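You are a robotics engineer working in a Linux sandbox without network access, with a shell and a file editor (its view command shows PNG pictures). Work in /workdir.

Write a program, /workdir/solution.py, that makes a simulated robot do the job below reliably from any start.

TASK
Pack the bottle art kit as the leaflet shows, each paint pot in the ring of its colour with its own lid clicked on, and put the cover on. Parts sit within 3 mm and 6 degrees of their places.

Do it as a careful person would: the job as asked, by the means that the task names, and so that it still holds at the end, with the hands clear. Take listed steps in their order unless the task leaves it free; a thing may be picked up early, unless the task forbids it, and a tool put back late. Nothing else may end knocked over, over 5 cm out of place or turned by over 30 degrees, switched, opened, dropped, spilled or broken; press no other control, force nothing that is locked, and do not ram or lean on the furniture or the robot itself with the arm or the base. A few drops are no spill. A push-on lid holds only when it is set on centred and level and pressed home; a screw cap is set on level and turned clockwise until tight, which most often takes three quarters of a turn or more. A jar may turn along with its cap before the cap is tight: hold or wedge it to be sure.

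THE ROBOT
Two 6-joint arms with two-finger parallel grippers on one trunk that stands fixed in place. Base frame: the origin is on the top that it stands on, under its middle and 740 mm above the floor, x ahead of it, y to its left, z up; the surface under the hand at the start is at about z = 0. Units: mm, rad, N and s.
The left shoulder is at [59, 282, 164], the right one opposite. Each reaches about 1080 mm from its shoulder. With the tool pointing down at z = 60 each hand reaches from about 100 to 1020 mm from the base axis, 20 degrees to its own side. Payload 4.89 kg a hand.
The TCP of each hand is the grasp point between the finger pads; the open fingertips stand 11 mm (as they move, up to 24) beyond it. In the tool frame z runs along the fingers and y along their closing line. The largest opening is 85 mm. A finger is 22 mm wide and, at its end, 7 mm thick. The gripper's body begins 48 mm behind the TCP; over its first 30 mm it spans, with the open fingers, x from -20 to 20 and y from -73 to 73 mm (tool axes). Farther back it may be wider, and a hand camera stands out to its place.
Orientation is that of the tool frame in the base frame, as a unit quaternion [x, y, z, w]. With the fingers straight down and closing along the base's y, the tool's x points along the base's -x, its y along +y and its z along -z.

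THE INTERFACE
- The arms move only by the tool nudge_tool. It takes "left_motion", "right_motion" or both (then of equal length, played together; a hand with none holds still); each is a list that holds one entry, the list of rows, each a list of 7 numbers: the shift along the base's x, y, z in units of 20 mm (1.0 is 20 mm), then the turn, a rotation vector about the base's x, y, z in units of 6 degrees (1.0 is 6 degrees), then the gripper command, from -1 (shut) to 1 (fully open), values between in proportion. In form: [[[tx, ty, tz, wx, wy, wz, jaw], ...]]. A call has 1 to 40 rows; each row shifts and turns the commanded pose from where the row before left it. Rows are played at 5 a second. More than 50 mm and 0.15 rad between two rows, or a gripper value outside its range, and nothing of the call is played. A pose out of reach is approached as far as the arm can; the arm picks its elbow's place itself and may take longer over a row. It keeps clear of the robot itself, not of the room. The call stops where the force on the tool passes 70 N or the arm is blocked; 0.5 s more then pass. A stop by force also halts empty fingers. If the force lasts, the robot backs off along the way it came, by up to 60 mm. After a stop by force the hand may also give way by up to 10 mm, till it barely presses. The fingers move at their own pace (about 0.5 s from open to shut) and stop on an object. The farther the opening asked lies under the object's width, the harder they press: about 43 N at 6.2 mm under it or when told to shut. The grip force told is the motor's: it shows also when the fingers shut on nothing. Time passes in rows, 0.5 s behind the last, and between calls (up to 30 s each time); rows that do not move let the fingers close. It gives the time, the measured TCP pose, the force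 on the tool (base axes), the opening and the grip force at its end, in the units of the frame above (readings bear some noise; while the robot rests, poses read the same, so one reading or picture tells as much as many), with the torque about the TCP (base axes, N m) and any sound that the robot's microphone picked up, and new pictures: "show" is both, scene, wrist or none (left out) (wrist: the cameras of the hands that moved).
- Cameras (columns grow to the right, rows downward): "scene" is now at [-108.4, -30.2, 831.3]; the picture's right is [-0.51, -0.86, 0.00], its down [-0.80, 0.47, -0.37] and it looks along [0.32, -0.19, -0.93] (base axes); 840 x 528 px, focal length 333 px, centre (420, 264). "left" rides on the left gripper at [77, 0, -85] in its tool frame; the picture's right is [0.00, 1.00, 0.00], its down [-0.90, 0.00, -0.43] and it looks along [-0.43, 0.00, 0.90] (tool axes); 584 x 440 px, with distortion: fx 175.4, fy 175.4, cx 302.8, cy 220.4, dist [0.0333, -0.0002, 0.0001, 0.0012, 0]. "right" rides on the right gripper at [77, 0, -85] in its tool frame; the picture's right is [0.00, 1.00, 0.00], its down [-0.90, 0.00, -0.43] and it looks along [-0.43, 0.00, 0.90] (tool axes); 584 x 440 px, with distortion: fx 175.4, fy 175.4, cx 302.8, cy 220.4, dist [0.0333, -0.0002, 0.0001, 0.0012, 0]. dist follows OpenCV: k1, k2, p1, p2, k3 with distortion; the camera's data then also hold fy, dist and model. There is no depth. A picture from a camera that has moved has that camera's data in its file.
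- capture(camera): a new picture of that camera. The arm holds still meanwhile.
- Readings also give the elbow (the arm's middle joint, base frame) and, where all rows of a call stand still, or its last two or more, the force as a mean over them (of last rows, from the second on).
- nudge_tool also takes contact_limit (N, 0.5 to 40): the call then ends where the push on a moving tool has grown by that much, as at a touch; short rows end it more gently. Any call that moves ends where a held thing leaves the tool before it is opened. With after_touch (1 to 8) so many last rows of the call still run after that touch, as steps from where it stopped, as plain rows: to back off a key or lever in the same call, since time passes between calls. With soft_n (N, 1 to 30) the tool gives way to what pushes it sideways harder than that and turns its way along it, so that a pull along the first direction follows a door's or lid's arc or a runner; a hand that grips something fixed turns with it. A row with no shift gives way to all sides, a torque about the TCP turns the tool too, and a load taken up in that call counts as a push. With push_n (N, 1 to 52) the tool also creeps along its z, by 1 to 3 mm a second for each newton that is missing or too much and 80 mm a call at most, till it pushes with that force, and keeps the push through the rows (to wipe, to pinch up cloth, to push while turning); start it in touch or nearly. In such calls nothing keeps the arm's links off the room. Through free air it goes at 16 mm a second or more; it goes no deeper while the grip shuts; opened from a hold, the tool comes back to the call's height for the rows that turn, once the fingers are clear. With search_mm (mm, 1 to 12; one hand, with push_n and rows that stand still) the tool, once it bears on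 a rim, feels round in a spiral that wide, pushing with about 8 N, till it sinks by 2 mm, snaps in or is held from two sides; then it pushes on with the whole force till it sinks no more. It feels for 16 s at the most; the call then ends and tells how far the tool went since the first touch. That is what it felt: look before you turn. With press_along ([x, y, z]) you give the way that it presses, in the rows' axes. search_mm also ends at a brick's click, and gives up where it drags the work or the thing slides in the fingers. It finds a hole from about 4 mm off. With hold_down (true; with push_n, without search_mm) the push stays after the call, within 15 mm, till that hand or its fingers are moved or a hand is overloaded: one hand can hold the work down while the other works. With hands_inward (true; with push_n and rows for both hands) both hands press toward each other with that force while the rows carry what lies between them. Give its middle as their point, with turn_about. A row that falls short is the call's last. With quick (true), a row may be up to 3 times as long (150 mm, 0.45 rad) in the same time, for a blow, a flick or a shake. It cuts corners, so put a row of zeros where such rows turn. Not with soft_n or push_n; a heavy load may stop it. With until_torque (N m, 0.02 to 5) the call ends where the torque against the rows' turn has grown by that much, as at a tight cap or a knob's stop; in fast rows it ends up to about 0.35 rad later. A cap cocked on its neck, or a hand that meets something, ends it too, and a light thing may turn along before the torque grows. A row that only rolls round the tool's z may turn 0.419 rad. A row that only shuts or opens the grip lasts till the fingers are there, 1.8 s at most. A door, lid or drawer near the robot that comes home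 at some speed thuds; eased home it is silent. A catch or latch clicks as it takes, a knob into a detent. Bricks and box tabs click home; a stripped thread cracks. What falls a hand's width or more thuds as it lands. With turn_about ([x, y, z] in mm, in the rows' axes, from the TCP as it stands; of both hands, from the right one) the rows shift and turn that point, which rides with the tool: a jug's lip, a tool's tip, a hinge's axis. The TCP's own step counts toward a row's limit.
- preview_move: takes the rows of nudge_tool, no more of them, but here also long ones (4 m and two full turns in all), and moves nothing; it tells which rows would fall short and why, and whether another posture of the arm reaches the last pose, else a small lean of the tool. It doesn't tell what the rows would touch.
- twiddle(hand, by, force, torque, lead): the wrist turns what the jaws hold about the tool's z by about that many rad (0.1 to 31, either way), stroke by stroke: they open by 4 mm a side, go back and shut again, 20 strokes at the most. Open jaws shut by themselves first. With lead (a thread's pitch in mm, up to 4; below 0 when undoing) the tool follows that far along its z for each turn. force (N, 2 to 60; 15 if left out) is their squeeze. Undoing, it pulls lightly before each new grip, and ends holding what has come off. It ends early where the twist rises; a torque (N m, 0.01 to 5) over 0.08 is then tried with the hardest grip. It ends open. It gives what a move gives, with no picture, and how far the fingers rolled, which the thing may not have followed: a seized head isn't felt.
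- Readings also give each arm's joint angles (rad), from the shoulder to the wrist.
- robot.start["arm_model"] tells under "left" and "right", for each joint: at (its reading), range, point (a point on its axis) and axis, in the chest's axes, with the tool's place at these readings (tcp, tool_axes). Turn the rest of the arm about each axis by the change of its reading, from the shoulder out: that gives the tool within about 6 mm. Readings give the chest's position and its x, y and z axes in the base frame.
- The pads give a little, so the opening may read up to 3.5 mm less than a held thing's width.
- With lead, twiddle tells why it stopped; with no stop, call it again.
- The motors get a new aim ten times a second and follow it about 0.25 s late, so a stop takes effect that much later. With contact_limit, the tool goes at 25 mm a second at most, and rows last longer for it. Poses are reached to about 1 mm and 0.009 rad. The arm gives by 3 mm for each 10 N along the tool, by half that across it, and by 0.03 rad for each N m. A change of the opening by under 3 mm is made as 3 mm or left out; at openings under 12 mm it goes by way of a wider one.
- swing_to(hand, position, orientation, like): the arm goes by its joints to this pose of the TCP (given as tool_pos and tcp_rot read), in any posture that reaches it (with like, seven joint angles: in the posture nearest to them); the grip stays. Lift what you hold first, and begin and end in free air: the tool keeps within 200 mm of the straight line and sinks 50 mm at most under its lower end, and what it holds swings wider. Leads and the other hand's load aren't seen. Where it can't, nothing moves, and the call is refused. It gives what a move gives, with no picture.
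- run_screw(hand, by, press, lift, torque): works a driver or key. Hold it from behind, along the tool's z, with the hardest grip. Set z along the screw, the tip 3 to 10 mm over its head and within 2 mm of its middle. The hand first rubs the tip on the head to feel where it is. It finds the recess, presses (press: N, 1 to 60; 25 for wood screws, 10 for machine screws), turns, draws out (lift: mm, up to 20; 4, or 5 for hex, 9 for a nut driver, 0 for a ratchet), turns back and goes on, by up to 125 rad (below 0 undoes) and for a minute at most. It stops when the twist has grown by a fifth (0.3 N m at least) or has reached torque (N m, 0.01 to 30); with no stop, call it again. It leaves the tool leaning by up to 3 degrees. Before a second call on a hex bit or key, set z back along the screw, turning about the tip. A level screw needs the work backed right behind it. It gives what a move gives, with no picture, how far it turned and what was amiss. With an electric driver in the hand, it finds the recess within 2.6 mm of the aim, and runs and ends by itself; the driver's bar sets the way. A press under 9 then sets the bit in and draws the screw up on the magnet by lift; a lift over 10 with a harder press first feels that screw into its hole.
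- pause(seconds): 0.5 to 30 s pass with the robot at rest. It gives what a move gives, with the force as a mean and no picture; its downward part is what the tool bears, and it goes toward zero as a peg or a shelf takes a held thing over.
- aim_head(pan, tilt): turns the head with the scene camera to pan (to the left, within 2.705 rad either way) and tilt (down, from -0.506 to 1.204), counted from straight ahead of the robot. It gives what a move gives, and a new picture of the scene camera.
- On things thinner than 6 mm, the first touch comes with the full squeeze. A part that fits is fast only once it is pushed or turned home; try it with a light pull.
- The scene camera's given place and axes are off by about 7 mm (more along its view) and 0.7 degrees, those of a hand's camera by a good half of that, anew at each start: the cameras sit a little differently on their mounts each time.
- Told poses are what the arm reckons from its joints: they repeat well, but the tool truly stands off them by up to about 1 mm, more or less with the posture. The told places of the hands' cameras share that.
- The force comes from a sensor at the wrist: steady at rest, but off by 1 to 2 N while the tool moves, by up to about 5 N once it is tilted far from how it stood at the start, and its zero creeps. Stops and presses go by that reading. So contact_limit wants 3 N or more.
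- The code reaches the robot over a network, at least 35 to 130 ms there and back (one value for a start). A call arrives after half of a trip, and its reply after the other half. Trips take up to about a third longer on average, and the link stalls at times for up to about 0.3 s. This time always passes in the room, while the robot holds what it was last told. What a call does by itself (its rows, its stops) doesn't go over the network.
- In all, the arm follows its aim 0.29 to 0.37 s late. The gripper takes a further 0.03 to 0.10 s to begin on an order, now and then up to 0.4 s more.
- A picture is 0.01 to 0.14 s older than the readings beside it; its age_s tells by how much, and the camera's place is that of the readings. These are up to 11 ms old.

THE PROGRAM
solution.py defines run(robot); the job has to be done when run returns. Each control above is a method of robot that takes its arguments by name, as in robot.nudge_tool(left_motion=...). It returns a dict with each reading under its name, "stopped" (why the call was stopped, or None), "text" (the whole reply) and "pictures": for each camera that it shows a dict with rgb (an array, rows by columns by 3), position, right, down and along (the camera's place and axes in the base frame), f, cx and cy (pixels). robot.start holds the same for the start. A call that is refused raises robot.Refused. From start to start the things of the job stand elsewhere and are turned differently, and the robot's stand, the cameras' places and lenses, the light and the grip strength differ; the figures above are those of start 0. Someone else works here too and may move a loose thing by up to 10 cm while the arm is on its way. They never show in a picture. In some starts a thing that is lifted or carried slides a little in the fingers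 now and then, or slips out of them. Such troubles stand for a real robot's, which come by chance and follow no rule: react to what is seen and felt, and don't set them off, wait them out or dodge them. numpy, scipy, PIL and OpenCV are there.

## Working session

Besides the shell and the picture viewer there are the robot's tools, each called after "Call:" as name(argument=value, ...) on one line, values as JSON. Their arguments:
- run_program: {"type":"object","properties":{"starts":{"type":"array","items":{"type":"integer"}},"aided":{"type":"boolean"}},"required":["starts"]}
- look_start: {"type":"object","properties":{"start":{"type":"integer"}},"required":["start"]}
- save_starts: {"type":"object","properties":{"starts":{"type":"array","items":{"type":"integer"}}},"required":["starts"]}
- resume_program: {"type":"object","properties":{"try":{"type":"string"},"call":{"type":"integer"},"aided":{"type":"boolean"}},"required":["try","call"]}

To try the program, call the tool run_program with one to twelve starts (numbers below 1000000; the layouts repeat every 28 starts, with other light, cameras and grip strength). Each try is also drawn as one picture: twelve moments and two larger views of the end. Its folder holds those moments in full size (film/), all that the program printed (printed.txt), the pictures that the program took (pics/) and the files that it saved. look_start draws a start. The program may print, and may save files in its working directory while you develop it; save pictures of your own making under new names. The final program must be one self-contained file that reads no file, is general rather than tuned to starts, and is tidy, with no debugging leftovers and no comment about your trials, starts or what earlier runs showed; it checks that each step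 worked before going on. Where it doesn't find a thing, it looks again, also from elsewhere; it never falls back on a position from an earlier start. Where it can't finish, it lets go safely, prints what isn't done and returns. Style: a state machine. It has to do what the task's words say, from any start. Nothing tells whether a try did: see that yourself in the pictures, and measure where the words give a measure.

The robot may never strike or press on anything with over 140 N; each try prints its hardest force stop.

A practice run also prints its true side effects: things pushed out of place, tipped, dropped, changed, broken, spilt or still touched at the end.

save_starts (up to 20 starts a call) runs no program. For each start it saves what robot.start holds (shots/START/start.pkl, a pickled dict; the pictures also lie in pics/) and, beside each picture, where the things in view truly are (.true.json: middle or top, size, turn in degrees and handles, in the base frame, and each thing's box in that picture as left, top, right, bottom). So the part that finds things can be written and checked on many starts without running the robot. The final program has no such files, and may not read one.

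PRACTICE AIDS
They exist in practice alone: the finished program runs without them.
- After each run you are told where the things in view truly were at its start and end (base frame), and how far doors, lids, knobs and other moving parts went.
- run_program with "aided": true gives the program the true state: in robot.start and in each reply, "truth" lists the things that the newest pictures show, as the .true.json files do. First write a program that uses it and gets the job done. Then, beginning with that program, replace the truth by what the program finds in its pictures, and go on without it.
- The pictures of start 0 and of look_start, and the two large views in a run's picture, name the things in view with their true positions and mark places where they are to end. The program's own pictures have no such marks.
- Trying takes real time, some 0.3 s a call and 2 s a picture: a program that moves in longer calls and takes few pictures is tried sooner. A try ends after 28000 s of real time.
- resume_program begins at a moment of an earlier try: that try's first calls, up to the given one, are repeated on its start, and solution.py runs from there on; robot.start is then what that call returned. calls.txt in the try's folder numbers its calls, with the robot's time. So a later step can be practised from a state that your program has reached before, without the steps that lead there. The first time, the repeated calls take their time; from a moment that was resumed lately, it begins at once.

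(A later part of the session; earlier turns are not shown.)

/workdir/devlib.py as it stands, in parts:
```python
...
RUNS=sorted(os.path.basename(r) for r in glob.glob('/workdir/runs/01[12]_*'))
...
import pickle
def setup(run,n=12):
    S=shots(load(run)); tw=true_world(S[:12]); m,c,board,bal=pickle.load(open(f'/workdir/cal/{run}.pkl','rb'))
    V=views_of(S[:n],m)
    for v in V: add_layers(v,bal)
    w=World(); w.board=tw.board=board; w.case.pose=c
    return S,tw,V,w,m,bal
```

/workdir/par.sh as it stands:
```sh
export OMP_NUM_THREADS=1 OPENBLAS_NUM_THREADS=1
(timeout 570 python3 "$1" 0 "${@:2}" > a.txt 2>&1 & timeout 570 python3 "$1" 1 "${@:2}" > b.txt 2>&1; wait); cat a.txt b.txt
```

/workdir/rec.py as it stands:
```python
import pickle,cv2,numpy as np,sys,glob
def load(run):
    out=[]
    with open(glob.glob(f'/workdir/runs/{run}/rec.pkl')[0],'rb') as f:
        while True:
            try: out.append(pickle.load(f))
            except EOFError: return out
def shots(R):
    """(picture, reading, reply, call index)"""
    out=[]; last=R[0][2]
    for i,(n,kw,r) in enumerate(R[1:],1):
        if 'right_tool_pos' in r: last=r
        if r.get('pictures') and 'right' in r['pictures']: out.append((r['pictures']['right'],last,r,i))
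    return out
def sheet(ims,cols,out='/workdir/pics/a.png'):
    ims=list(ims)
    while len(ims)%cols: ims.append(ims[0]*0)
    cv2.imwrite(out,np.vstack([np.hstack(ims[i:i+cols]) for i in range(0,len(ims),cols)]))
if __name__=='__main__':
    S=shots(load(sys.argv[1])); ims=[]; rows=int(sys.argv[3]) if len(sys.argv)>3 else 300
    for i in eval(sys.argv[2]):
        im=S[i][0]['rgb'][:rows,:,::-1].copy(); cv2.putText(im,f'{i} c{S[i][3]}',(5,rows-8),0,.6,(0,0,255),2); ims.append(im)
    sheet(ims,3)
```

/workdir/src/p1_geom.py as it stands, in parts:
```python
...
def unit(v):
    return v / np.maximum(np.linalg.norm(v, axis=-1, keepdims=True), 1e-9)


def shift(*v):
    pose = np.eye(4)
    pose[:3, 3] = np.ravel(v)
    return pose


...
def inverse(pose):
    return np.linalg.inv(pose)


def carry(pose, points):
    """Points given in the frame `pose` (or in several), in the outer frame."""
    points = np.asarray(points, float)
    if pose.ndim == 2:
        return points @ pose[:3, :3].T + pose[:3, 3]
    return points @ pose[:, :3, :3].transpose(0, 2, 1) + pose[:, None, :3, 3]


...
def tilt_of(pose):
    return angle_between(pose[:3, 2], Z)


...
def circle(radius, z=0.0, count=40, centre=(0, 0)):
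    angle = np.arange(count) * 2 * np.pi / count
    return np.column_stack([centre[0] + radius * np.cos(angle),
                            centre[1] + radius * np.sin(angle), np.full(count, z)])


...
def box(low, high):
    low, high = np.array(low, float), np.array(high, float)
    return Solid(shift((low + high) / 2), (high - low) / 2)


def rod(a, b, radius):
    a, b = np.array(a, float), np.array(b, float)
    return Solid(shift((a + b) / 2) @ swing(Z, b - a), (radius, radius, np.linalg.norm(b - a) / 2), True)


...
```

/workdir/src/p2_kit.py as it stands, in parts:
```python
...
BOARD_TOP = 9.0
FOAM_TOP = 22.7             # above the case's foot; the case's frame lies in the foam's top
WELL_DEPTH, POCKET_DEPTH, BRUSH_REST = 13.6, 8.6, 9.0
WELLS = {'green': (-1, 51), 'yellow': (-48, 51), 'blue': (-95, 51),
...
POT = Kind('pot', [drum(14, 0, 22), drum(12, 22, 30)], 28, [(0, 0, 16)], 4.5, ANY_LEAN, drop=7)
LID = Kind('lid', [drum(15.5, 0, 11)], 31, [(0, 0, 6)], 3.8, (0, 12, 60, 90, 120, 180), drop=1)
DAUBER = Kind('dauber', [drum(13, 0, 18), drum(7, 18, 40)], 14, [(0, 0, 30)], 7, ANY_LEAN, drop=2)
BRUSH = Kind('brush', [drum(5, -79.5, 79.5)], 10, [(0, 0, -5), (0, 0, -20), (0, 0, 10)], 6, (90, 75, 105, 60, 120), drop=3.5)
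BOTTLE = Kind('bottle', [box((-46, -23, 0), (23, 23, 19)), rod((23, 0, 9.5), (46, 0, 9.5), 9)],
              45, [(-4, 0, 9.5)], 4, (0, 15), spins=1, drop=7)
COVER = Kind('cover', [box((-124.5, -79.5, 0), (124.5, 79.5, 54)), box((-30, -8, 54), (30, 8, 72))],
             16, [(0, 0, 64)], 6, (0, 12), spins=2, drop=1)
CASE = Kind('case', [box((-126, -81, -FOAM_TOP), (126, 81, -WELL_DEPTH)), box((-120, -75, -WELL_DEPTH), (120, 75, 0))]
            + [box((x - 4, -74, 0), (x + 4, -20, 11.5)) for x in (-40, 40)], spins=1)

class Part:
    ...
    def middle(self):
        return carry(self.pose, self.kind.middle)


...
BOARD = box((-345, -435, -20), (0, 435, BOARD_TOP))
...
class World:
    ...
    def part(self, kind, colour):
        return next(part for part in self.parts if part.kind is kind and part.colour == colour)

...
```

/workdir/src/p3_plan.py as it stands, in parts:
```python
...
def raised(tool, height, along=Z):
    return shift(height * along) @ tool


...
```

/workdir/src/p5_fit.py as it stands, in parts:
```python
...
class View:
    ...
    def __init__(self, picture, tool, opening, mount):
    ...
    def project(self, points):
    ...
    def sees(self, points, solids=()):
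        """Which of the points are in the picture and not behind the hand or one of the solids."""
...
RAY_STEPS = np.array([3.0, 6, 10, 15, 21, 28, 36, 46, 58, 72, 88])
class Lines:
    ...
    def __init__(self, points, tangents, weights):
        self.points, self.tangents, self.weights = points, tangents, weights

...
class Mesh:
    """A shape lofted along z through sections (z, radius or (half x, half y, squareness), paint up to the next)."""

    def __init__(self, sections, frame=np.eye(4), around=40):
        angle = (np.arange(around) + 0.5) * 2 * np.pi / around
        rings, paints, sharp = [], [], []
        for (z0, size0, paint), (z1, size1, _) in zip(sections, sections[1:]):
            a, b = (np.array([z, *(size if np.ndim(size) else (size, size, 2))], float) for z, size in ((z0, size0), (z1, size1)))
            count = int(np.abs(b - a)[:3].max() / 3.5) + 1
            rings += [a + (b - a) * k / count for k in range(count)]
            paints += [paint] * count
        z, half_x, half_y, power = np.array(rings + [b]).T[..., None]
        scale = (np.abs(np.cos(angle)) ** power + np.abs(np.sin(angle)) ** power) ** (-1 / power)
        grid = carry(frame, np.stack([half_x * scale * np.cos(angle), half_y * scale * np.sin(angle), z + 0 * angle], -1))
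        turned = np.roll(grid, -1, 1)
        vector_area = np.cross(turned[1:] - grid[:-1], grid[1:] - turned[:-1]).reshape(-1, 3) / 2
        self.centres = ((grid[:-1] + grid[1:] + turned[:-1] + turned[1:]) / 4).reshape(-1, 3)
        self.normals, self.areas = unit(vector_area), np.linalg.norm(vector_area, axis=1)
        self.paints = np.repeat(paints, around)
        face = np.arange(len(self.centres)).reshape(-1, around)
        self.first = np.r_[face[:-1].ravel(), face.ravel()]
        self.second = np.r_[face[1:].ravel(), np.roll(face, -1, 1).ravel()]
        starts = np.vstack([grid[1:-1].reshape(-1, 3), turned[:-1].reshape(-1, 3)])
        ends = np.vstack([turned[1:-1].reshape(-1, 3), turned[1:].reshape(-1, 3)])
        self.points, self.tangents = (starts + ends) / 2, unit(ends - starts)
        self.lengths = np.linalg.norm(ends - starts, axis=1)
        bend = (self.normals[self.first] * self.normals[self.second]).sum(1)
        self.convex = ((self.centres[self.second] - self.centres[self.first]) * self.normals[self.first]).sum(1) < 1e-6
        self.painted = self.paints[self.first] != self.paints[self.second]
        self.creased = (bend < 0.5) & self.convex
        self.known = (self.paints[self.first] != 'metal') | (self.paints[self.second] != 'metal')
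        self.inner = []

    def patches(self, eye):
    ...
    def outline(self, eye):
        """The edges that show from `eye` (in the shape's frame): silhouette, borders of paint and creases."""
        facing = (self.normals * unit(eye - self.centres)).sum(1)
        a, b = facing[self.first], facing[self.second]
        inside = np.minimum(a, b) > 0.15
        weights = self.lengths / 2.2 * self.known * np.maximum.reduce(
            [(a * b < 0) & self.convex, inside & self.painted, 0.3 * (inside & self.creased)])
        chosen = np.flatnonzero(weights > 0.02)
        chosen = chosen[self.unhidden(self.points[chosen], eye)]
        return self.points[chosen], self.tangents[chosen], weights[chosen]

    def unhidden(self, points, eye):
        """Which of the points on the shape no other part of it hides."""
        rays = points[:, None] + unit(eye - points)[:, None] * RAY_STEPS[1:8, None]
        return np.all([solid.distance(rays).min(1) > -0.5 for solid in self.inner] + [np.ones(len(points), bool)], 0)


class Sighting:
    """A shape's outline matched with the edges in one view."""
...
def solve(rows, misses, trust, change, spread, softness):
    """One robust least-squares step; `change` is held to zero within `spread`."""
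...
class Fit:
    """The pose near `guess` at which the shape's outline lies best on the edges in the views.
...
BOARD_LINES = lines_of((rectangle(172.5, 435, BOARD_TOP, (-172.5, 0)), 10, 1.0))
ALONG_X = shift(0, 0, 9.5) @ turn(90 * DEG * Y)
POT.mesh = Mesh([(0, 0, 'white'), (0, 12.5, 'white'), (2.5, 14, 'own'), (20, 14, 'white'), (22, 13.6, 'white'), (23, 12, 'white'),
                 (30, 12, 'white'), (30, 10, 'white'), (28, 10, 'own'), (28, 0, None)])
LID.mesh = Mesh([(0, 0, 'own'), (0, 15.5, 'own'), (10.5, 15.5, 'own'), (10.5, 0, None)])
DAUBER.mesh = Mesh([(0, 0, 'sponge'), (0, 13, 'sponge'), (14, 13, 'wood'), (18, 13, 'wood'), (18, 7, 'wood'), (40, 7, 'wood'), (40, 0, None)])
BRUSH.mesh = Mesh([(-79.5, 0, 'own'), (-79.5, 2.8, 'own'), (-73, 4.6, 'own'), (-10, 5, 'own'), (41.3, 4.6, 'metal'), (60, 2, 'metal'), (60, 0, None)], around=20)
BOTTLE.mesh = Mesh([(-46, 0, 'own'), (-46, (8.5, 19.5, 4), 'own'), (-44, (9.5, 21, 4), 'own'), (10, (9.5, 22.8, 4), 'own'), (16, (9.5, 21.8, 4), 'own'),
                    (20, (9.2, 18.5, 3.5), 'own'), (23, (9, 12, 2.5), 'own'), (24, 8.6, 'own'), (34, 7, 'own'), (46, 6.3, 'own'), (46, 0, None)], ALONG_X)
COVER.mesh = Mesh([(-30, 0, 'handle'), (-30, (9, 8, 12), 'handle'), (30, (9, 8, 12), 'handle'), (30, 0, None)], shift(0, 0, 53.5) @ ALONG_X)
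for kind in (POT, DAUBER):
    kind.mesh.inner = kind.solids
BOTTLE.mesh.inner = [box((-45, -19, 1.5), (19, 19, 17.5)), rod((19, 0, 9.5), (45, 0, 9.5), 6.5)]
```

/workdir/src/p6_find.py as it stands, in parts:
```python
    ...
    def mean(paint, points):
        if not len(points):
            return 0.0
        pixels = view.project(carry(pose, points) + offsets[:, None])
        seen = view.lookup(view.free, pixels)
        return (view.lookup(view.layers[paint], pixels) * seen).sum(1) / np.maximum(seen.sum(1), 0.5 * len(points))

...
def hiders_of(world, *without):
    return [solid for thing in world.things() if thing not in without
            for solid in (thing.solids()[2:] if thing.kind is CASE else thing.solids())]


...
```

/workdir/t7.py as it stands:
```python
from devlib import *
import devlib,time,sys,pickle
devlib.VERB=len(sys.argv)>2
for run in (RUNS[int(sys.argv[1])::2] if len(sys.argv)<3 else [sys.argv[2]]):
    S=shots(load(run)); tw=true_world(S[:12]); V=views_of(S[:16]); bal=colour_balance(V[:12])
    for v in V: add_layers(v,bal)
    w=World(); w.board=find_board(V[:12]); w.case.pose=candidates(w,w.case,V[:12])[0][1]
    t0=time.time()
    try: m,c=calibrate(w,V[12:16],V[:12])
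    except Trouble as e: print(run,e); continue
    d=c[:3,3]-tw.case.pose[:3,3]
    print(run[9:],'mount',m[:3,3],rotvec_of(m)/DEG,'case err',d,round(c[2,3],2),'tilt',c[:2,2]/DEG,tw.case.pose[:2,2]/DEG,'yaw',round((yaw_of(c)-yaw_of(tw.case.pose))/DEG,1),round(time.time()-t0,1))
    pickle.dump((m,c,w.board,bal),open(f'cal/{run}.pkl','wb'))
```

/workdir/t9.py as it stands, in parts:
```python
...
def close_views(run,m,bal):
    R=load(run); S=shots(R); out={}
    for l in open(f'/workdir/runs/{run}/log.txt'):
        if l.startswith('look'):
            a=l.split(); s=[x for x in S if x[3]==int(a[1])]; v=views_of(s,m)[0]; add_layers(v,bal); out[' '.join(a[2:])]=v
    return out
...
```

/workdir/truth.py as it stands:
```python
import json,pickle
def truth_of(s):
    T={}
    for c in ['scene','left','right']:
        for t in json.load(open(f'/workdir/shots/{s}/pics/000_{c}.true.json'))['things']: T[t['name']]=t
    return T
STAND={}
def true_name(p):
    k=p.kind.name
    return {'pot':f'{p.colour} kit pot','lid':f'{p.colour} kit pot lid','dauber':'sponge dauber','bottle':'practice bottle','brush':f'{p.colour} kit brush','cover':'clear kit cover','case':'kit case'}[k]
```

View /workdir/pics/a.png

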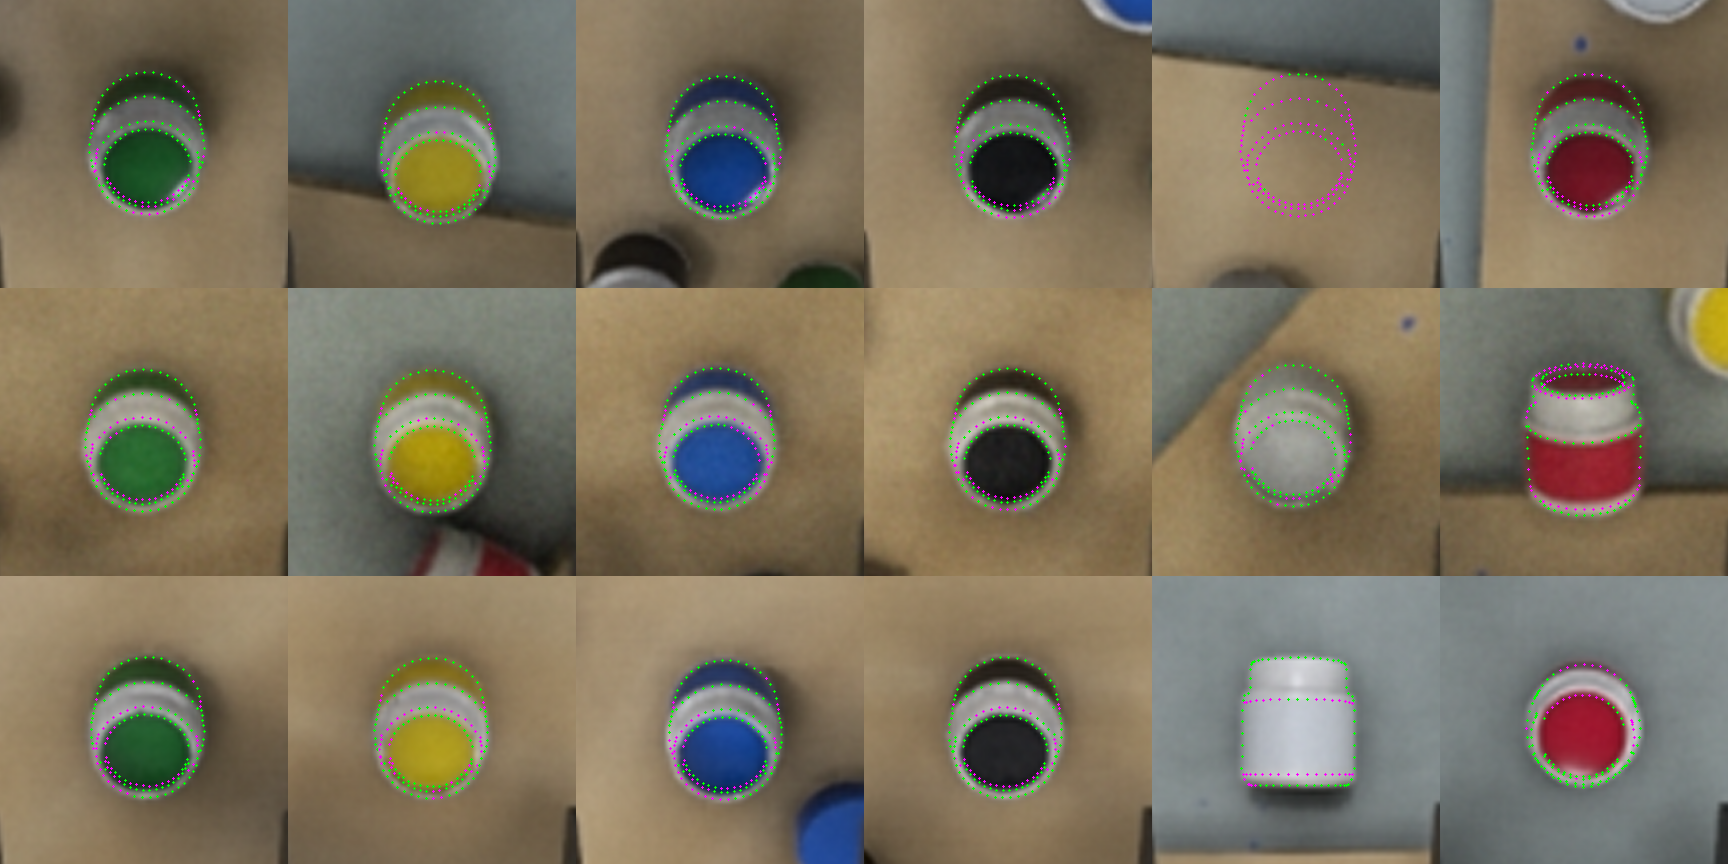

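```bash
cd /workdir; python3 t9.py LID "[13,11,25,5]"; cp pics/a.png pics/b.png;  python3 t9.py DAUBER "[4,5,6,7,10,11,13,14,18,22,23,25]"
```

```text
13 green lid [ 1.47  0.78  0.07 -0.   -0.    0.  ] 0.97 51 1.0
13 yellow lid [ 0.84 -0.19  0.02 -0.   -0.    0.  ] 0.95 51 1.0
13 blue lid [ 1.39  0.56  0.05 -0.   -0.   -0.  ] 0.92 51 1.0
13 white lid [ 0.85 -0.18  0.04 -0.   -0.    0.  ] 0.83 51 1.0
13 red lid [ 1.63  0.83 -0.01  0.    0.   -0.1 ] 0.87 51 1.0
11 green lid [ 0.74 -1.1   0.06 -0.   -0.   -0.  ] 0.86 51 1.0
11 yellow lid [ 1.03 -1.56  0.07 -0.   -0.    0.  ] 0.83 51 1.0
11 blue lid [ 0.76 -1.32  0.04 -0.   -0.    0.  ] 0.9 51 1.0
11 red lid [ 1.29 -1.    0.04 -0.   -0.   -0.  ] 0.94 51 1.0
25 green lid [ 1.85 -0.68  0.09 -0.   -0.   -0.  ] 0.96 50 1.0
25 yellow lid [ 1.37 -0.71  0.02  0.   -0.    0.01] 0.93 50 1.0
25 blue lid [0.5  0.55 0.06 0.   0.   0.  ] 0.94 50 1.0
25 red lid [ 0.78 -1.11  0.04 -0.   -0.   -0.  ] 0.93 50 1.0
5 green lid [-0.11 -1.4   0.04 -0.   -0.   -0.  ] 0.96 47 1.0
5 yellow lid [-0.64 -2.32  0.04 -0.   -0.    0.05] 0.99 47 1.0
5 blue lid [-0.22 -1.73  0.03 -0.   -0.   -0.  ] 0.95 47 1.0
5 red lid [-0.16 -1.45  0.03 -0.   -0.    0.  ] 0.99 48 1.0
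4 sponge dauber [-0.53 -0.48 -0.    0.   -0.   -0.  ] 0.66 71 1.0
5 sponge dauber [ 0.07 -2.43  0.01 -0.    0.   -0.  ] 0.66 64 1.0
6 sponge dauber [ 0.39 -0.6  -0.02 -0.   -0.    0.  ] 0.7 68 1.0
7 sponge dauber [ 0.62 -1.01 -0.   -0.    0.    0.  ] 0.6 65 1.0
10 sponge dauber [ 0.38 -1.5  -0.01 -0.    0.   -0.  ] 0.68 66 1.0
11 sponge dauber [ 0.04 -1.61 -0.01 -0.    0.    0.  ] 0.6 69 1.0
13 sponge dauber [ 1.72  0.82 -0.01 -0.   -0.   -0.  ] 0.7 67 1.0
14 sponge dauber [ 1.25 -1.15 -0.01 -0.   -0.   -0.  ] 0.67 65 1.0
18 sponge dauber [-0.02 -0.45 -0.02 -0.01  0.   -0.  ] 0.68 66 1.0
22 sponge dauber [ 2.18 -2.12 -0.   -0.   -0.   -0.  ] 0.59 68 1.0
23 sponge dauber [ 1.21 -0.66 -0.    0.   -0.   -0.  ] 0.57 67 1.0
25 sponge dauber [ 1.2   0.57 -0.03  0.   -0.    0.  ] 0.63 68 1.0
```

View /workdir/pics/b.png

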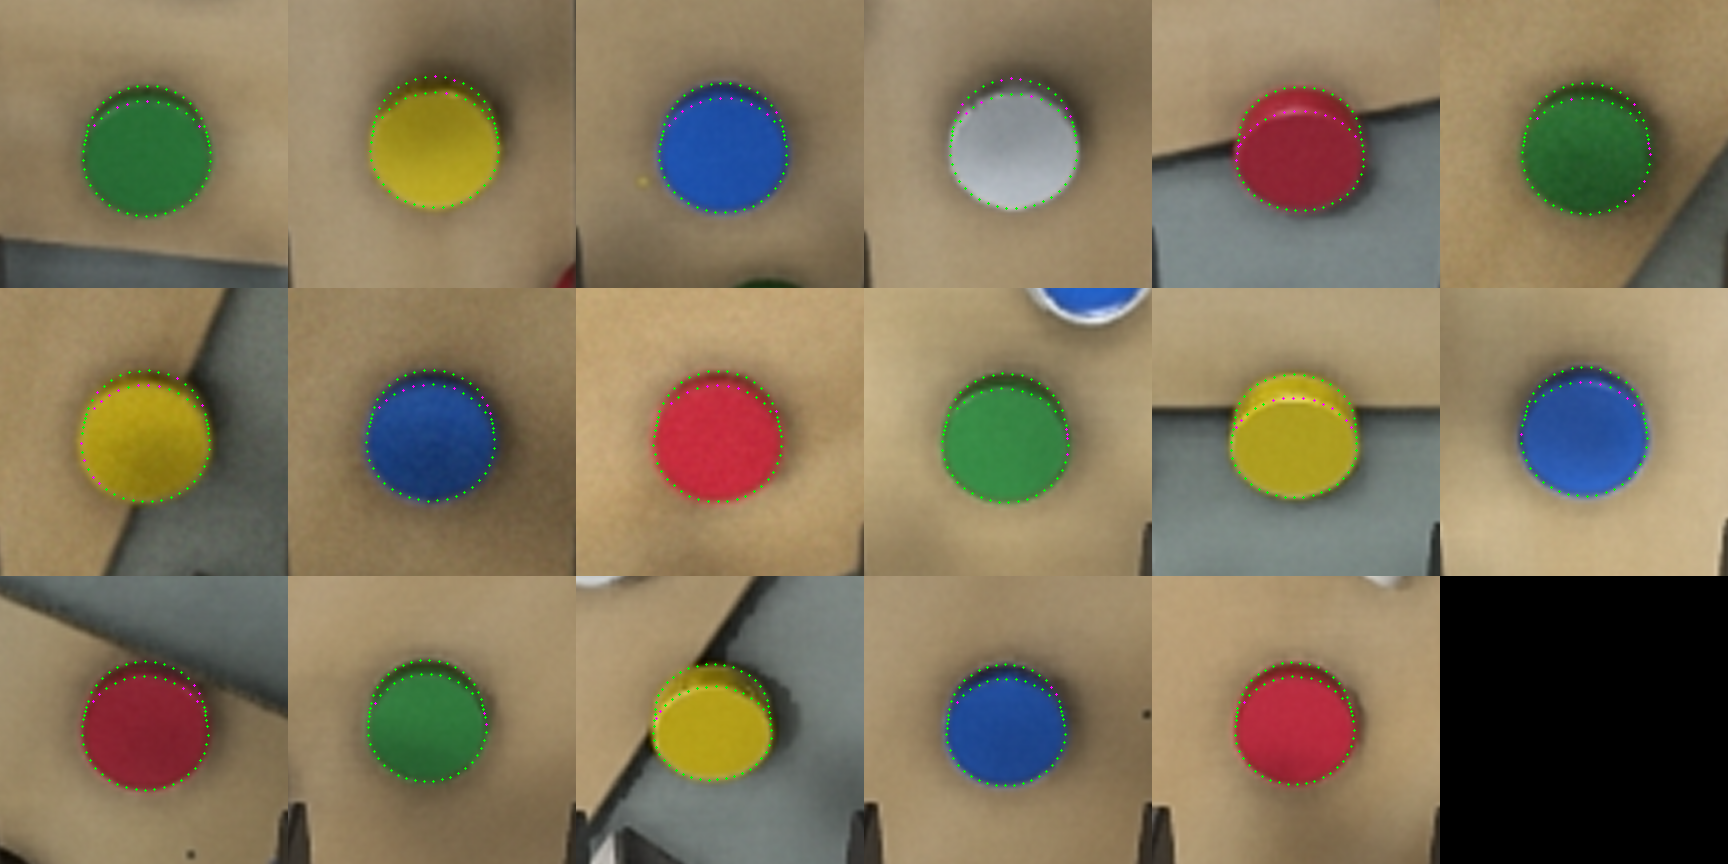

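View /workdir/pics/a.png

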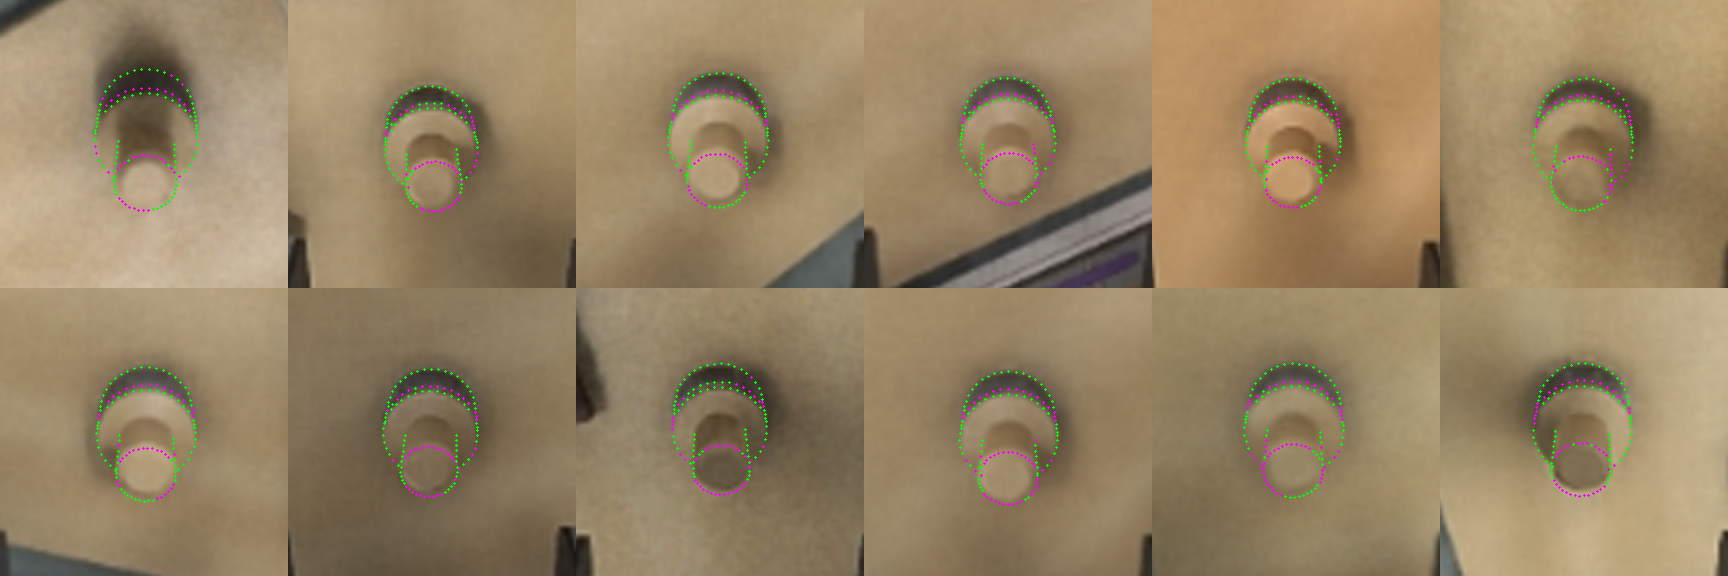

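```bash
cd /workdir; cat > t10.py <<'E'
from t9 import *
A=[]
for run in RUNS[4:]:
    S,tw,V,w,m,bal=setup(run); C=close_views(run,m,bal); row=[]
    for t in tw.parts:
        if t.kind is LID and t.pose is not None and str(t) in C and tilt_of(t.pose)<.1 and t.colour!='white':
            v=C[str(t)]; fr=shift(t.middle())
            f=Fit(LID.mesh,t.pose,[v],fr,(2,2,9,.1,.1,.1),hiders_of(tw,t))
            vs=[x for x in V if x.sees(circle(25,0,8)+t.middle(),hiders_of(tw,t)).all() and unit(x.eye-t.middle())[2]>.6]
            g=Fit(LID.mesh,t.pose,vs,fr,(2,2,9,.1,.1,.1),hiders_of(tw,t))
            row.append(np.r_[f.change[:3],f.error[2],g.change[:3],g.error[2],len(vs),v.tool[:2,0]])
    print(run[9:],np.mean(row,0),np.std(row,0)[[2,6]]); A+=row
print(np.mean(A,0))
E
python3 t10.py
```

```text
10 [-0.4  -0.44  1.81  1.61 -0.51 -0.48  1.79  0.41  4.33 -0.03  0.89] [0.46 0.05]
11 [ 0.57 -0.52  2.01  1.47  0.25  0.03  2.83  0.36  4.5  -0.54  0.8 ] [0.87 0.45]
13 [ 0.77  0.51  1.35  1.41  0.68  0.65  1.87  0.38  4.33 -0.61  0.38] [0.53 0.12]
14 [ 0.19 -0.79  1.75  1.59  0.03 -0.79  1.96  0.23  5.33 -1.    0.  ] [0.5  0.18]
18 [ 0.46  0.65  1.51  1.54  0.08  0.22  2.12  0.35  4.33 -0.86  0.43] [0.48 0.1 ]
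22 [ 1.33 -0.64  2.17  1.5   0.95 -0.61  2.32  0.28  4.5  -0.42  0.9 ] [0.58 0.1 ]
23 [ 0.08 -0.8   1.13  1.51 -0.24 -0.41  2.25  0.28  5.   -0.46  0.88] [0.96 0.34]
25 [ 0.53 -0.46  2.18  1.44  0.28 -0.32  2.1   0.26  4.67 -0.48 -0.03] [0.83 0.42]
4 [ 0.49 -1.32  1.18  1.38  0.22 -0.49  1.71  0.28  5.25  0.1   0.09] [0.67 0.38]
5 [-0.45 -1.05  1.36  1.65 -0.85 -0.79  1.87  0.29  4.33 -0.51  0.85] [0.28 0.54]
6 [-0.59  0.36  1.37  1.43 -0.92  0.12  1.81  0.33  4.25 -0.3  -0.95] [0.65 0.07]
7 [-0.63 -0.43  1.7   1.61 -0.87 -0.44  1.68  0.31  4.   -0.85  0.33] [0.43 0.25]
[ 0.2  -0.43  1.62  1.51 -0.08 -0.28  2.04  0.31  4.57 -0.49  0.38]
```

```bash
cd /workdir; python3 - <<'E'
s=open('src/p5_fit.py').read()
s=s.replace("""        inside = np.minimum(a, b) > 0.15
        weights = self.lengths / 2.2 * self.known * np.maximum.reduce(
            [(a * b < 0) & self.convex, inside & self.painted, 0.3 * (inside & self.creased)])
""","""        inside = np.minimum(a, b) > 0.15
        rim = (a * b < 0) & self.convex
        rim[rim] = self.unhidden(self.points[rim], eye, -1)
        weights = self.lengths / 2.2 * self.known * np.maximum.reduce([rim, inside & self.painted, self.crease * (inside & self.creased)])
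""")
s=s.replace('''    def unhidden(self, points, eye):
        """Which of the points on the shape no other part of it hides."""
        rays = points[:, None] + unit(eye - points)[:, None] * RAY_STEPS[1:8, None]''','''    def unhidden(self, points, eye, way=1):
        """Which of the points on the shape have no other part of it in front (or with way=-1, behind)."""
        rays = points[:, None] + way * unit(eye - points)[:, None] * RAY_STEPS[1:8, None]''')
s=s.replace("def __init__(self, sections, frame=np.eye(4), around=40):","def __init__(self, sections, inner=(), frame=np.eye(4), around=40, crease=0.0):")
s=s.replace("        self.inner = []\n","        self.inner, self.crease = inner, crease\n")
s=s[:s.index("POT.mesh = ")]+'''POT.mesh = Mesh([(0, 0, 'white'), (0, 12.5, 'white'), (2.5, 14, 'own'), (20, 14, 'white'), (22, 13.6, 'white'), (23, 12, 'white'),
                 (30, 12, 'white'), (30, 10.3, 'own'), (30, 0, None)], POT.solids)
LID.mesh = Mesh([(0, 0, 'own'), (0, 15.5, 'own'), (11, 15.5, 'own'), (11, 0, None)], crease=0.3)
DAUBER.mesh = Mesh([(0, 0, 'sponge'), (0, 13, 'sponge'), (17, 13, 'wood'), (18, 13, 'wood'), (18, 7, 'wood'), (40, 7, 'wood'), (40, 0, None)], DAUBER.solids)
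BRUSH.mesh = Mesh([(-79.5, 0, 'own'), (-79.5, 2.8, 'own'), (-73, 4.6, 'own'), (-10, 5, 'own'), (41.3, 4.6, 'metal'), (60, 2, 'metal'), (60, 0, None)], around=20)
BOTTLE.mesh = Mesh([(-46, 0, 'own'), (-46, (8.5, 19.5, 4), 'own'), (-44, (9.5, 21, 4), 'own'), (10, (9.5, 22.8, 4), 'own'), (16, (9.5, 21.8, 4), 'own'),
                    (20, (9.2, 18.5, 3.5), 'own'), (23, (9, 12, 2.5), 'own'), (24, 8.6, 'own'), (34, 7, 'own'), (46, 6.3, 'own'), (46, 0, None)],
                   [box((-45, -19, 1.5), (19, 19, 17.5)), rod((19, 0, 9.5), (45, 0, 9.5), 6.5)], ALONG_X)
COVER.mesh = Mesh([(-30, 0, 'handle'), (-30, (9, 8, 12), 'handle'), (30, (9, 8, 12), 'handle'), (30, 0, None)], (), shift(0, 0, 53.5) @ ALONG_X)
'''
open('src/p5_fit.py','w').write(s)
E
cat > t10.py <<'E'
from t9 import *
A={}
for run in RUNS[4:]:
    S,tw,V,w,m,bal=setup(run); C=close_views(run,m,bal); row=[]
    for t in tw.parts:
        if t.pose is not None and str(t) in C and (tilt_of(t.pose)<.1 or t.kind is BRUSH) and (t.colour!='white' or t.kind is BOTTLE):
            v=C[str(t)]; fr=shift(t.middle()); yaw=.1 if t.kind in(POT,LID,DAUBER) else 3
            f=Fit(t.kind.mesh,raised(t.pose,1.5),[v],fr,(2,2,9,.1,.1,yaw),hiders_of(tw,t))
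            vs=[x for x in V if x.sees(circle(25,0,8)+t.middle(),hiders_of(tw,t)).all() and unit(x.eye-t.middle())[2]>.6]
            if len(vs)<2: continue
            g=Fit(t.kind.mesh,raised(t.pose,1.5),vs,fr,(2,2,9,.1,.1,yaw),hiders_of(tw,t))
            A.setdefault(t.kind.name,[]).append(np.r_[f.change[:3]+(0,0,1.5),f.support,g.change[:3]+(0,0,1.5),g.support,len(vs)])
    g=Fit(BOARD_LINES,w.board,V,w.board@BOARD.pose,(3,3,9,.1,.1,1)); A.setdefault('board',[]).append(np.r_[g.change[:3],g.support])
for k,a in A.items(): print(k,np.median(a,0),'\n   ',np.std(a,0))
E
python3 t10.py; grep -h -i -E "stop|touch|contact" runs/00[789]_start2/printed.txt | head -30
```

```text
pot [ 0.11 -0.37  1.36  0.94  0.06 -0.41  2.01  0.85  4.  ] 
    [0.7  0.66 1.44 0.07 0.65 0.58 0.46 0.07 1.31]
lid [ 0.37 -0.64  0.86  0.94  0.05 -0.4   1.48  0.9   4.  ] 
    [0.64 0.68 0.74 0.05 0.61 0.43 0.43 0.07 1.09]
dauber [ 0.76 -1.17 -0.14  0.79  0.18 -0.31  3.47  0.7   4.  ] 
    [0.8  1.05 1.71 0.06 0.62 0.45 0.69 0.04 1.11]
bottle [-0.31 -0.27  2.92  0.84 -0.13 -0.45  1.43  0.84  5.  ] 
    [0.65 0.81 0.84 0.06 0.64 0.69 0.38 0.08 0.85]
brush [ 0.71 -0.01  2.65  0.88  0.19 -0.38  1.66  0.89  3.  ] 
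    [0.57 0.59 2.54 0.05 0.64 0.69 0.7  0.06 0.42]
cover [ 0.62 -0.93 -2.9   0.96  0.47 -0.78  0.05  0.78  3.  ] 
    [0.97 1.39 0.76 0.01 0.89 0.71 0.66 0.08 0.55]
board [0.23 1.97 0.26 0.6 ] 
    [1.17 2.68 2.04 0.08]
```

```bash
cd /workdir; sed -i 's/^FOAM_TOP = 22.7 /FOAM_TOP = 21.0 /; s/= 13.6, 8.6, 9.0/= 12.0, 7.0, 10.7/; s/(x + 4, -20, 11.5)/(x + 4, -20, 13)/' src/p2_kit.py; bash par.sh t7.py | cut -c1-120
cat > t11.py <<'E'
from t9 import *
from scipy.spatial import cKDTree
def tune(kind,make,p0,prior,sel=lambda t:True):
    data=[]
    for run in RUNS[4:]:
        S,tw,V,w,m,bal=setup(run); C=close_views(run,m,bal)
        for t in tw.parts:
            if t.kind is kind and t.pose is not None and str(t) in C and sel(t):
                vs=[x for x in V if x.sees(circle(25,0,8)+t.middle(),hiders_of(tw,t)).all() and unit(x.eye-t.middle())[2]>.6]
                data.append([t.pose,[C[str(t)]]+vs,hiders_of(tw,t)])
    p=np.array(p0,float); n=len(p)
    for it in range(4):
        M=make(*p); D=[(make(*(p+1e-4*e)).points-M.points)/1e-4 for e in np.eye(n)]; tree=cKDTree(M.points)
        H=np.diag(np.array(prior,float)**-2); g=-H@(p-p0); sup=[]
        for d in data:
            pose=d[0]; mid=carry(pose,kind.middle); yaw=.1 if kind.round and tilt_of(pose)<.1 else 3
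            f=Fit(M,pose,d[1],shift(mid),(2,2,.05,.1,.1,yaw),d[2]); sup.append(f.support)
            if f.support<.55: continue
            d[0]=pose=f.pose; ss=[Sighting(v,M,pose,2,d[2]) for v in d[1]]; ss=[s for s in ss if len(s.points)]
            J=[];r=[];W=[]
            for i,s in enumerate(ss):
                k=tree.query(carry(inverse(pose),s.points))[1]; own=np.zeros((len(k),2*len(ss))); own[:,2*i:2*i+2]=s.slopes[:,:2]
                J.append(np.hstack([np.stack([(s.slopes*(x[k]@pose[:3,:3].T)).sum(1) for x in D],1),s.slopes[:,:2],own])); r.append(s.misses); W.append(s.trust/(1+(s.misses/.6)**2))
            J,r,W=np.vstack(J),np.concatenate(r),np.concatenate(W)
            N=J.T@(W[:,None]*J)+np.diag([0]*n+[.01,.01]+[1/.5**2]*(2*len(ss))); b=J.T@(W*r)
            K=N[:n,n:]@np.linalg.inv(N[n:,n:]); H+=N[:n,:n]-K@N[n:,:n]; g+=b[:n]-K@b[n:]
        p+=np.linalg.solve(H,g); print(kind.name,p,'sup',np.median(sup).round(3))
    print(' sd',np.sqrt(np.diag(np.linalg.inv(H))))
if sys.argv[1]=='0':
  tune(POT,lambda zb,rb,zt,zs,rs,zn,rn,rp,zp,h:Mesh([(0,0,'white'),(0,12.5,'white'),(zb,rb,'own'),(zt,rb,'white'),(zs,rs,'white'),(zn,rn,'white'),(h,rn,'white'),(zp,rp,'own'),(zp,0,None)],POT.solids),[2.5,14,19,22,13.6,23,12,10.3,29.9,30],[1]*10,lambda t:t.colour!='white')
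  tune(LID,lambda r0,r,h,h2,r2:Mesh([(0,0,'own'),(0,r0,'own'),(h,r,'own'),(h2,r2,'own'),(h2,0,None)],crease=.3),[15.5,15.5,10.6,10.6,15],[1,1,1,.01,.01])
  tune(DAUBER,lambda r0,r,zs,zd,rh,h:Mesh([(0,0,'sponge'),(0,r0,'sponge'),(zs,r,'wood'),(zd,r,'wood'),(zd,rh,'wood'),(h,rh,'wood'),(h,0,None)],DAUBER.solids,crease=.4),[13,13,16.5,18,6.8,40],[1,1,2,2,1,2])
else:
  tune(BRUSH,lambda a,r0,r1,r2,b,r3:Mesh([(a,0,'own'),(a,r0,'own'),(-73,r1,'own'),(-10,r2,'own'),(b,r3,'metal'),(60,2,'metal'),(60,0,None)],around=20),[-79.5,2.8,4.6,5,41.3,4.6],[1]*6,lambda t:t.colour=='purple')
  tune(BRUSH,lambda a,r0,r1,r2,b,r3:Mesh([(a,0,'own'),(a,r0,'own'),(-73,r1,'own'),(-10,r2,'own'),(b,r3,'metal'),(60,2,'metal'),(60,0,None)],around=20),[-79.5,2.8,4.6,5,41.3,4.6],[1]*6,lambda t:t.colour=='orange')
  tune(BOTTLE,lambda a,w0,w1,w2,w3,w4,w5,r0,r1,r2,e,t:Mesh([(a,0,'own'),(a,(t-1,w0,4),'own'),(-44,(t,w1,4),'own'),(10,(t,w2,4),'own'),(16,(t,w3,4),'own'),(20,(t-.3,w4,3.5),'own'),(23,(t-.5,w5,2.5),'own'),(24,r0,'own'),(34,r1,'own'),(e,r2,'own'),(e,0,None)],BOTTLE.mesh.inner,ALONG_X),[-46,19.5,21,22.8,21.8,18.5,12,8.6,7,6.3,46,9.5],[1]*12)
  tune(COVER,lambda l,h,wd,z:Mesh([(-l,0,'handle'),(-l,(h,wd,12),'handle'),(l,(h,wd,12),'handle'),(l,0,None)],(),shift(0,0,z)@ALONG_X),[30,9,8,53.5],[1,2,1,2],lambda t:tilt_of(t.pose)<.01)
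E
bash par.sh t11.py
```

```text
0 mount [ 1.85 -1.6  -6.68] [-0.5  0.1  0.1] case err [0.46 0.39 0.08] 30.08 tilt [0.12 0.02] [0. 0.] yaw 0.2 2.1
19 mount [ 1.2  -3.6   4.36] [ 0.05 -0.   -0.2 ] case err [ 0.16  0.91 -0.05] 29.95 tilt [-0.08  0.03] [0. 0.] yaw -0.4 
10 mount [ 2.26  0.38 -3.5 ] [-0.15  0.75  0.02] case err [-0.38 -0.41 -0.03] 29.97 tilt [-0.02 -0.  ] [0. 0.] yaw -0.2 
13 mount [-1.43  1.73  4.96] [ 0.22  0.04 -0.7 ] case err [0.77 0.68 0.02] 30.02 tilt [-0.1  -0.04] [0. 0.] yaw -0.1 2.0
18 mount [-2.86 -4.86 -3.46] [0.02 0.23 0.3 ] case err [ 0.29  0.4  -0.04] 29.96 tilt [-0.04  0.11] [0. 0.] yaw -0.2 2.1
23 mount [1.92 1.88 4.26] [ 0.31 -0.18 -0.35] case err [-0.44 -0.7   0.34] 30.33 tilt [-3.99 -0.13] [-4.  0.] yaw 0.1 1.
4 mount [ 1.38 -2.5  12.39] [-0.23  0.07 -0.55] case err [ 0.27 -0.85  0.03] 30.03 tilt [-0.   -0.01] [0. 0.] yaw -0.0 2
6 mount [2.82 1.32 6.27] [0.18 0.33 0.16] case err [-0.75  0.47  0.15] 28.14 tilt [-3.48  0.04] [-4.  0.] yaw 0.4 1.5
1 mount [ 2.11 -0.52  0.26] [-0.12  0.16  0.46] case err [ 0.39 -0.13 -0.11] 28.87 tilt [-5.98  0.03] [-5.99  0.  ] yaw 
8 mount [-0.62 -1.56  7.22] [ 0.01  0.01 -0.12] case err [ 0.22 -1.    0.02] 30.02 tilt [ 0.03 -0.07] [0. 0.] yaw -0.1 1
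11 mount [2.09 5.41 5.74] [-0.08  0.43  0.07] case err [ 0.26 -0.2   1.09] 30.08 tilt [-3.85 -0.25] [-4.  0.] yaw -0.4 1
14 mount [ 4.58 -0.34 -4.6 ] [ 0.04 -0.25  0.04] case err [ 0.   -0.58  0.08] 30.08 tilt [0.11 0.02] [0. 0.] yaw -0.3 1.
22 mount [2.63 0.35 2.78] [0.03 0.1  0.24] case err [ 0.77 -0.65 -0.16] 29.84 tilt [-3.81 -0.02] [-4.  0.] yaw -0.2 1.4
25 mount [3.31 1.89 3.22] [-0.45  0.28 -0.13] case err [ 0.44 -0.49  0.01] 30.01 tilt [ 0.02 -0.04] [0. 0.] yaw -0.0 2.3
5 mount [-4.58  1.43 -6.49] [ 0.04  0.43 -0.1 ] case err [-0.55 -0.86 -0.02] 29.98 tilt [ 0.1  -0.02] [0. 0.] yaw 0.0 2.
7 mount [-2.21  4.15 -3.32] [-0.16 -0.18  0.1 ] case err [-0.76 -0.36 -0.  ] 30.0 tilt [0.01 0.01] [0. 0.] yaw 0.0 2.3
brush [-79.95   2.72   4.83   4.93  40.8    4.86] sup 0.897
brush [-80.1    2.71   4.93   4.9   40.61   4.97] sup 0.916
brush [-80.19   2.71   4.96   4.9   40.5    5.01] sup 0.918
brush [-80.23   2.71   4.97   4.89  40.45   5.03] sup 0.912
 sd [0.44 0.16 0.05 0.04 0.46 0.06]
brush [-79.73   2.85   4.89   5.14  41.     4.9 ] sup 0.814
brush [-79.81   2.85   5.     5.15  40.9    5.03] sup 0.905
brush [-79.84   2.84   5.04   5.15  40.85   5.08] sup 0.905
brush [-79.88   2.84   5.06   5.14  40.82   5.12] sup 0.915
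 sd [0.41 0.16 0.05 0.04 0.43 0.05]
bottle [-46.18  19.26  21.46  22.97  21.74  18.55  12.4    9.4    7.49   6.41  45.54   9.14] sup 0.798
bottle [-46.32  19.11  21.63  23.01  21.7   18.51  12.26   9.68   7.69   6.6   45.29   8.97] sup 0.888
bottle [-46.41  19.09  21.68  23.02  21.68  18.43  12.08   9.75   7.75   6.73  45.12   8.93] sup 0.9
bottle [-46.48  19.11  21.69  23.02  21.66  18.34  11.99   9.77   7.76   6.81  45.01   8.91] sup 0.901
 sd [0.15 0.28 0.05 0.05 0.12 0.25 0.56 0.12 0.08 0.1  0.17 0.09]
cover [29.16  9.47  7.72 52.62] sup 0.709
cover [28.94  9.51  7.67 52.23] sup 0.877
cover [28.84  9.54  7.66 52.12] sup 0.93
cover [28.8   9.55  7.66 52.1 ] sup 0.938
 sd [0.06 0.07 0.03 0.14]
```

```bash
cd /workdir; cat a.txt; time (OMP_NUM_THREADS=1 timeout 570 python3 -u t11.py 0); free -m
```

```text
               total        used        free      shared  buff/cache   available
Mem:            3984         498        3081          13         624        3486
Swap:              0           0           0Traceback (most recent call last):
  File "/workdir/t11.py", line 30, in <module>
    tune(POT,lambda zb,rb,zt,zs,rs,zn,rn,rp,zp,h:Mesh([(0,0,'white'),(0,12.5,'white'),(zb,rb,'own'),(zt,rb,'white'),(zs,rs,'white'),(zn,rn,'white'),(h,rn,'white'),(zp,rp,'own'),(zp,0,None)],POT.solids),[2.5,14,19,22,13.6,23,12,10.3,29.9,30],[1]*10,lambda t:t.colour!='white')
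    ~~~~^^^^^^^^^^^^^^^^^^^^^^^^^^^^^^^^^^^^^^^^^^^^^^^^^^^^^^^^^^^^^^^^^^^^^^^^^^^^^^^^^^^^^^^^^^^^^^^^^^^^^^^^^^^^^^^^^^^^^^^^^^^^^^^^^^^^^^^^^^^^^^^^^^^^^^^^^^^^^^^^^^^^^^^^^^^^^^^^^^^^^^^^^^^^^^^^^^^^^^^^^^^^^^^^^^^^^^^^^^^^^^^^^^^^^^^^^^^^^^^^^^^^^^^^^^^^^^^^^^^^^^^^^^^
  File "/workdir/t11.py", line 13, in tune
    M=make(*p); D=[(make(*(p+1e-4*e)).points-M.points)/1e-4 for e in np.eye(n)]; tree=cKDTree(M.points)
                    ~~~~~~~~~~~~~~~~~~~~~~~~^~~~~~~~~
ValueError: operands could not be broadcast together with shapes (1400,3) (1480,3) 

real	0m16.967s
user	0m14.883s
sys	0m2.080s
```

```bash
cd /workdir; sed -i 's/\[2.5,14,19,22,13.6,23,12,10.3,29.9,30\]/[2.5,14.01,19.1,22,13.6,23,12,10.3,29.9,30.05]/; s/\[13,13,16.5,18,6.8,40\]/[13,13,16.5,18,6.8,40.1]/' t11.py; sed -i 's/^def setup(run,n=12):/def setup(run,n=12,layers=True):/; s/    for v in V: add_layers(v,bal)$/    for v in V*layers: add_layers(v,bal)/' devlib.py; sed -i 's/setup(run); C=/setup(run,12,False); C=/' t11.py; sed -i 's/v=views_of(s,m)\[0\]; add_layers(v,bal);/v=views_of(s,m)[0];/' t9.py; time (OMP_NUM_THREADS=1 timeout 570 python3 -u t11.py 0)
```

```text
pot [ 3.3  13.94 19.55 21.24 13.81 23.24 12.21 10.26 29.94 29.36] sup 0.83
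pot [ 3.63 13.92 19.56 20.9  13.87 23.17 12.4  10.24 29.89 28.67] sup 0.853
pot [ 3.67 13.9  19.54 20.8  13.89 23.16 12.55 10.24 29.88 28.02] sup 0.858
pot [ 3.64 13.88 19.51 20.67 13.92 23.44 12.66 10.24 29.88 27.44] sup 0.859
 sd [0.08 0.02 0.07 0.18 0.04 0.64 0.03 0.01 0.05 0.08]
lid [15.26 15.58 10.33 10.6  15.  ] sup 0.914
lid [15.17 15.61 10.26 10.6  15.  ] sup 0.925
lid [15.15 15.62 10.24 10.6  15.  ] sup 0.929
lid [15.14 15.62 10.23 10.6  15.  ] sup 0.93
 sd [0.03 0.02 0.06 0.01 0.01]
dauber [12.82 12.69 16.81 18.    6.77 39.1 ] sup 0.633
dauber [12.71 12.55 17.36 18.08  6.84 38.21] sup 0.712
dauber [12.61 12.49 17.9  18.15  6.87 37.74] sup 0.767
dauber [12.55 12.48 18.21 18.2   6.85 37.55] sup 0.798
 sd [0.06 0.05 0.16 0.15 0.05 0.13]
real	0m34.036s
user	0m33.388s
sys	0m0.549s
```

```bash
cd /workdir; python3 - <<'E'
s=open('src/p5_fit.py').read()
s=s[:s.index("POT.mesh = ")]+'''POT.mesh = Mesh([(0, 0, 'white'), (0, 12.5, 'white'), (3.6, 13.9, 'own'), (19.5, 13.9, 'white'), (21, 13.9, 'white'), (23.2, 12.2, 'white'),
                 (27.4, 12.6, 'white'), (29.9, 11.2, 'white'), (29.9, 10.25, 'own'), (29.9, 0, None)], POT.solids)
LID.mesh = Mesh([(0, 0, 'own'), (0, 15.2, 'own'), (10.3, 15.6, 'own'), (10.4, 0, None)], crease=0.3)
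DAUBER.mesh = Mesh([(0, 0, 'sponge'), (0, 12.5, 'sponge'), (18.2, 12.5, 'wood'), (18.2, 6.85, 'wood'), (37.5, 6.85, 'wood'), (37.5, 0, None)],
                   DAUBER.solids, crease=0.4)
BRUSH.mesh = Mesh([(-80, 0, 'own'), (-80, 2.8, 'own'), (-73, 5, 'own'), (40.7, 5, 'metal'), (60, 2, 'metal'), (60, 0, None)], around=20)
BOTTLE.mesh = Mesh([(-46.4, 0, 'own'), (-46.4, (8, 19.1, 4), 'own'), (-44, (9, 21.7, 4), 'own'), (10, (9, 23, 4), 'own'), (16, (9, 21.7, 4), 'own'),
                    (20, (8.7, 18.3, 3.5), 'own'), (23, (8.6, 12, 2.5), 'own'), (24, 9.5, 'own'), (34, 7.7, 'own'), (45, 6.8, 'own'), (45, 0, None)],
                   [box((-45, -19, 1.5), (19, 19, 17.5)), rod((19, 0, 9.5), (44, 0, 9.5), 6.5)], ALONG_X)
COVER.mesh = Mesh([(-28.8, 0, 'handle'), (-28.8, (9.5, 7.65, 12), 'handle'), (28.8, (9.5, 7.65, 12), 'handle'), (28.8, 0, None)],
                  frame=shift(0, 0, 52.1) @ ALONG_X)
'''
open('src/p5_fit.py','w').write(s)
E
cat > t12.py <<'E'
from devlib import *
ims=[]
for run in RUNS[::2]:
    S,tw,V,w,m,bal=setup(run); t=tw.part(DAUBER,'sponge'); row=[]
    vs=[x for x in V if x.sees(circle(15,0,8)+t.middle()).all() and unit(x.eye-t.middle())[2]>.5][:5]
    for v in vs:
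        c=np.round(v.project(t.middle())).astype(int); f=lambda im:cv2.warpAffine(im,np.array([[2.5,0,-(c[0]-32)*2.5],[0,2.5,-(c[1]-22)*2.5]]),(160,110))
        row+=[f(v.image[:,:,::-1].copy()),f(np.dstack([v.layers['sponge']*255]*3))]
    ims+=row+[row[0]*0]*(10-len(row))
sheet([i.astype(np.uint8) for i in ims],10)
E
python3 t12.py
```

```text
(no output)
```

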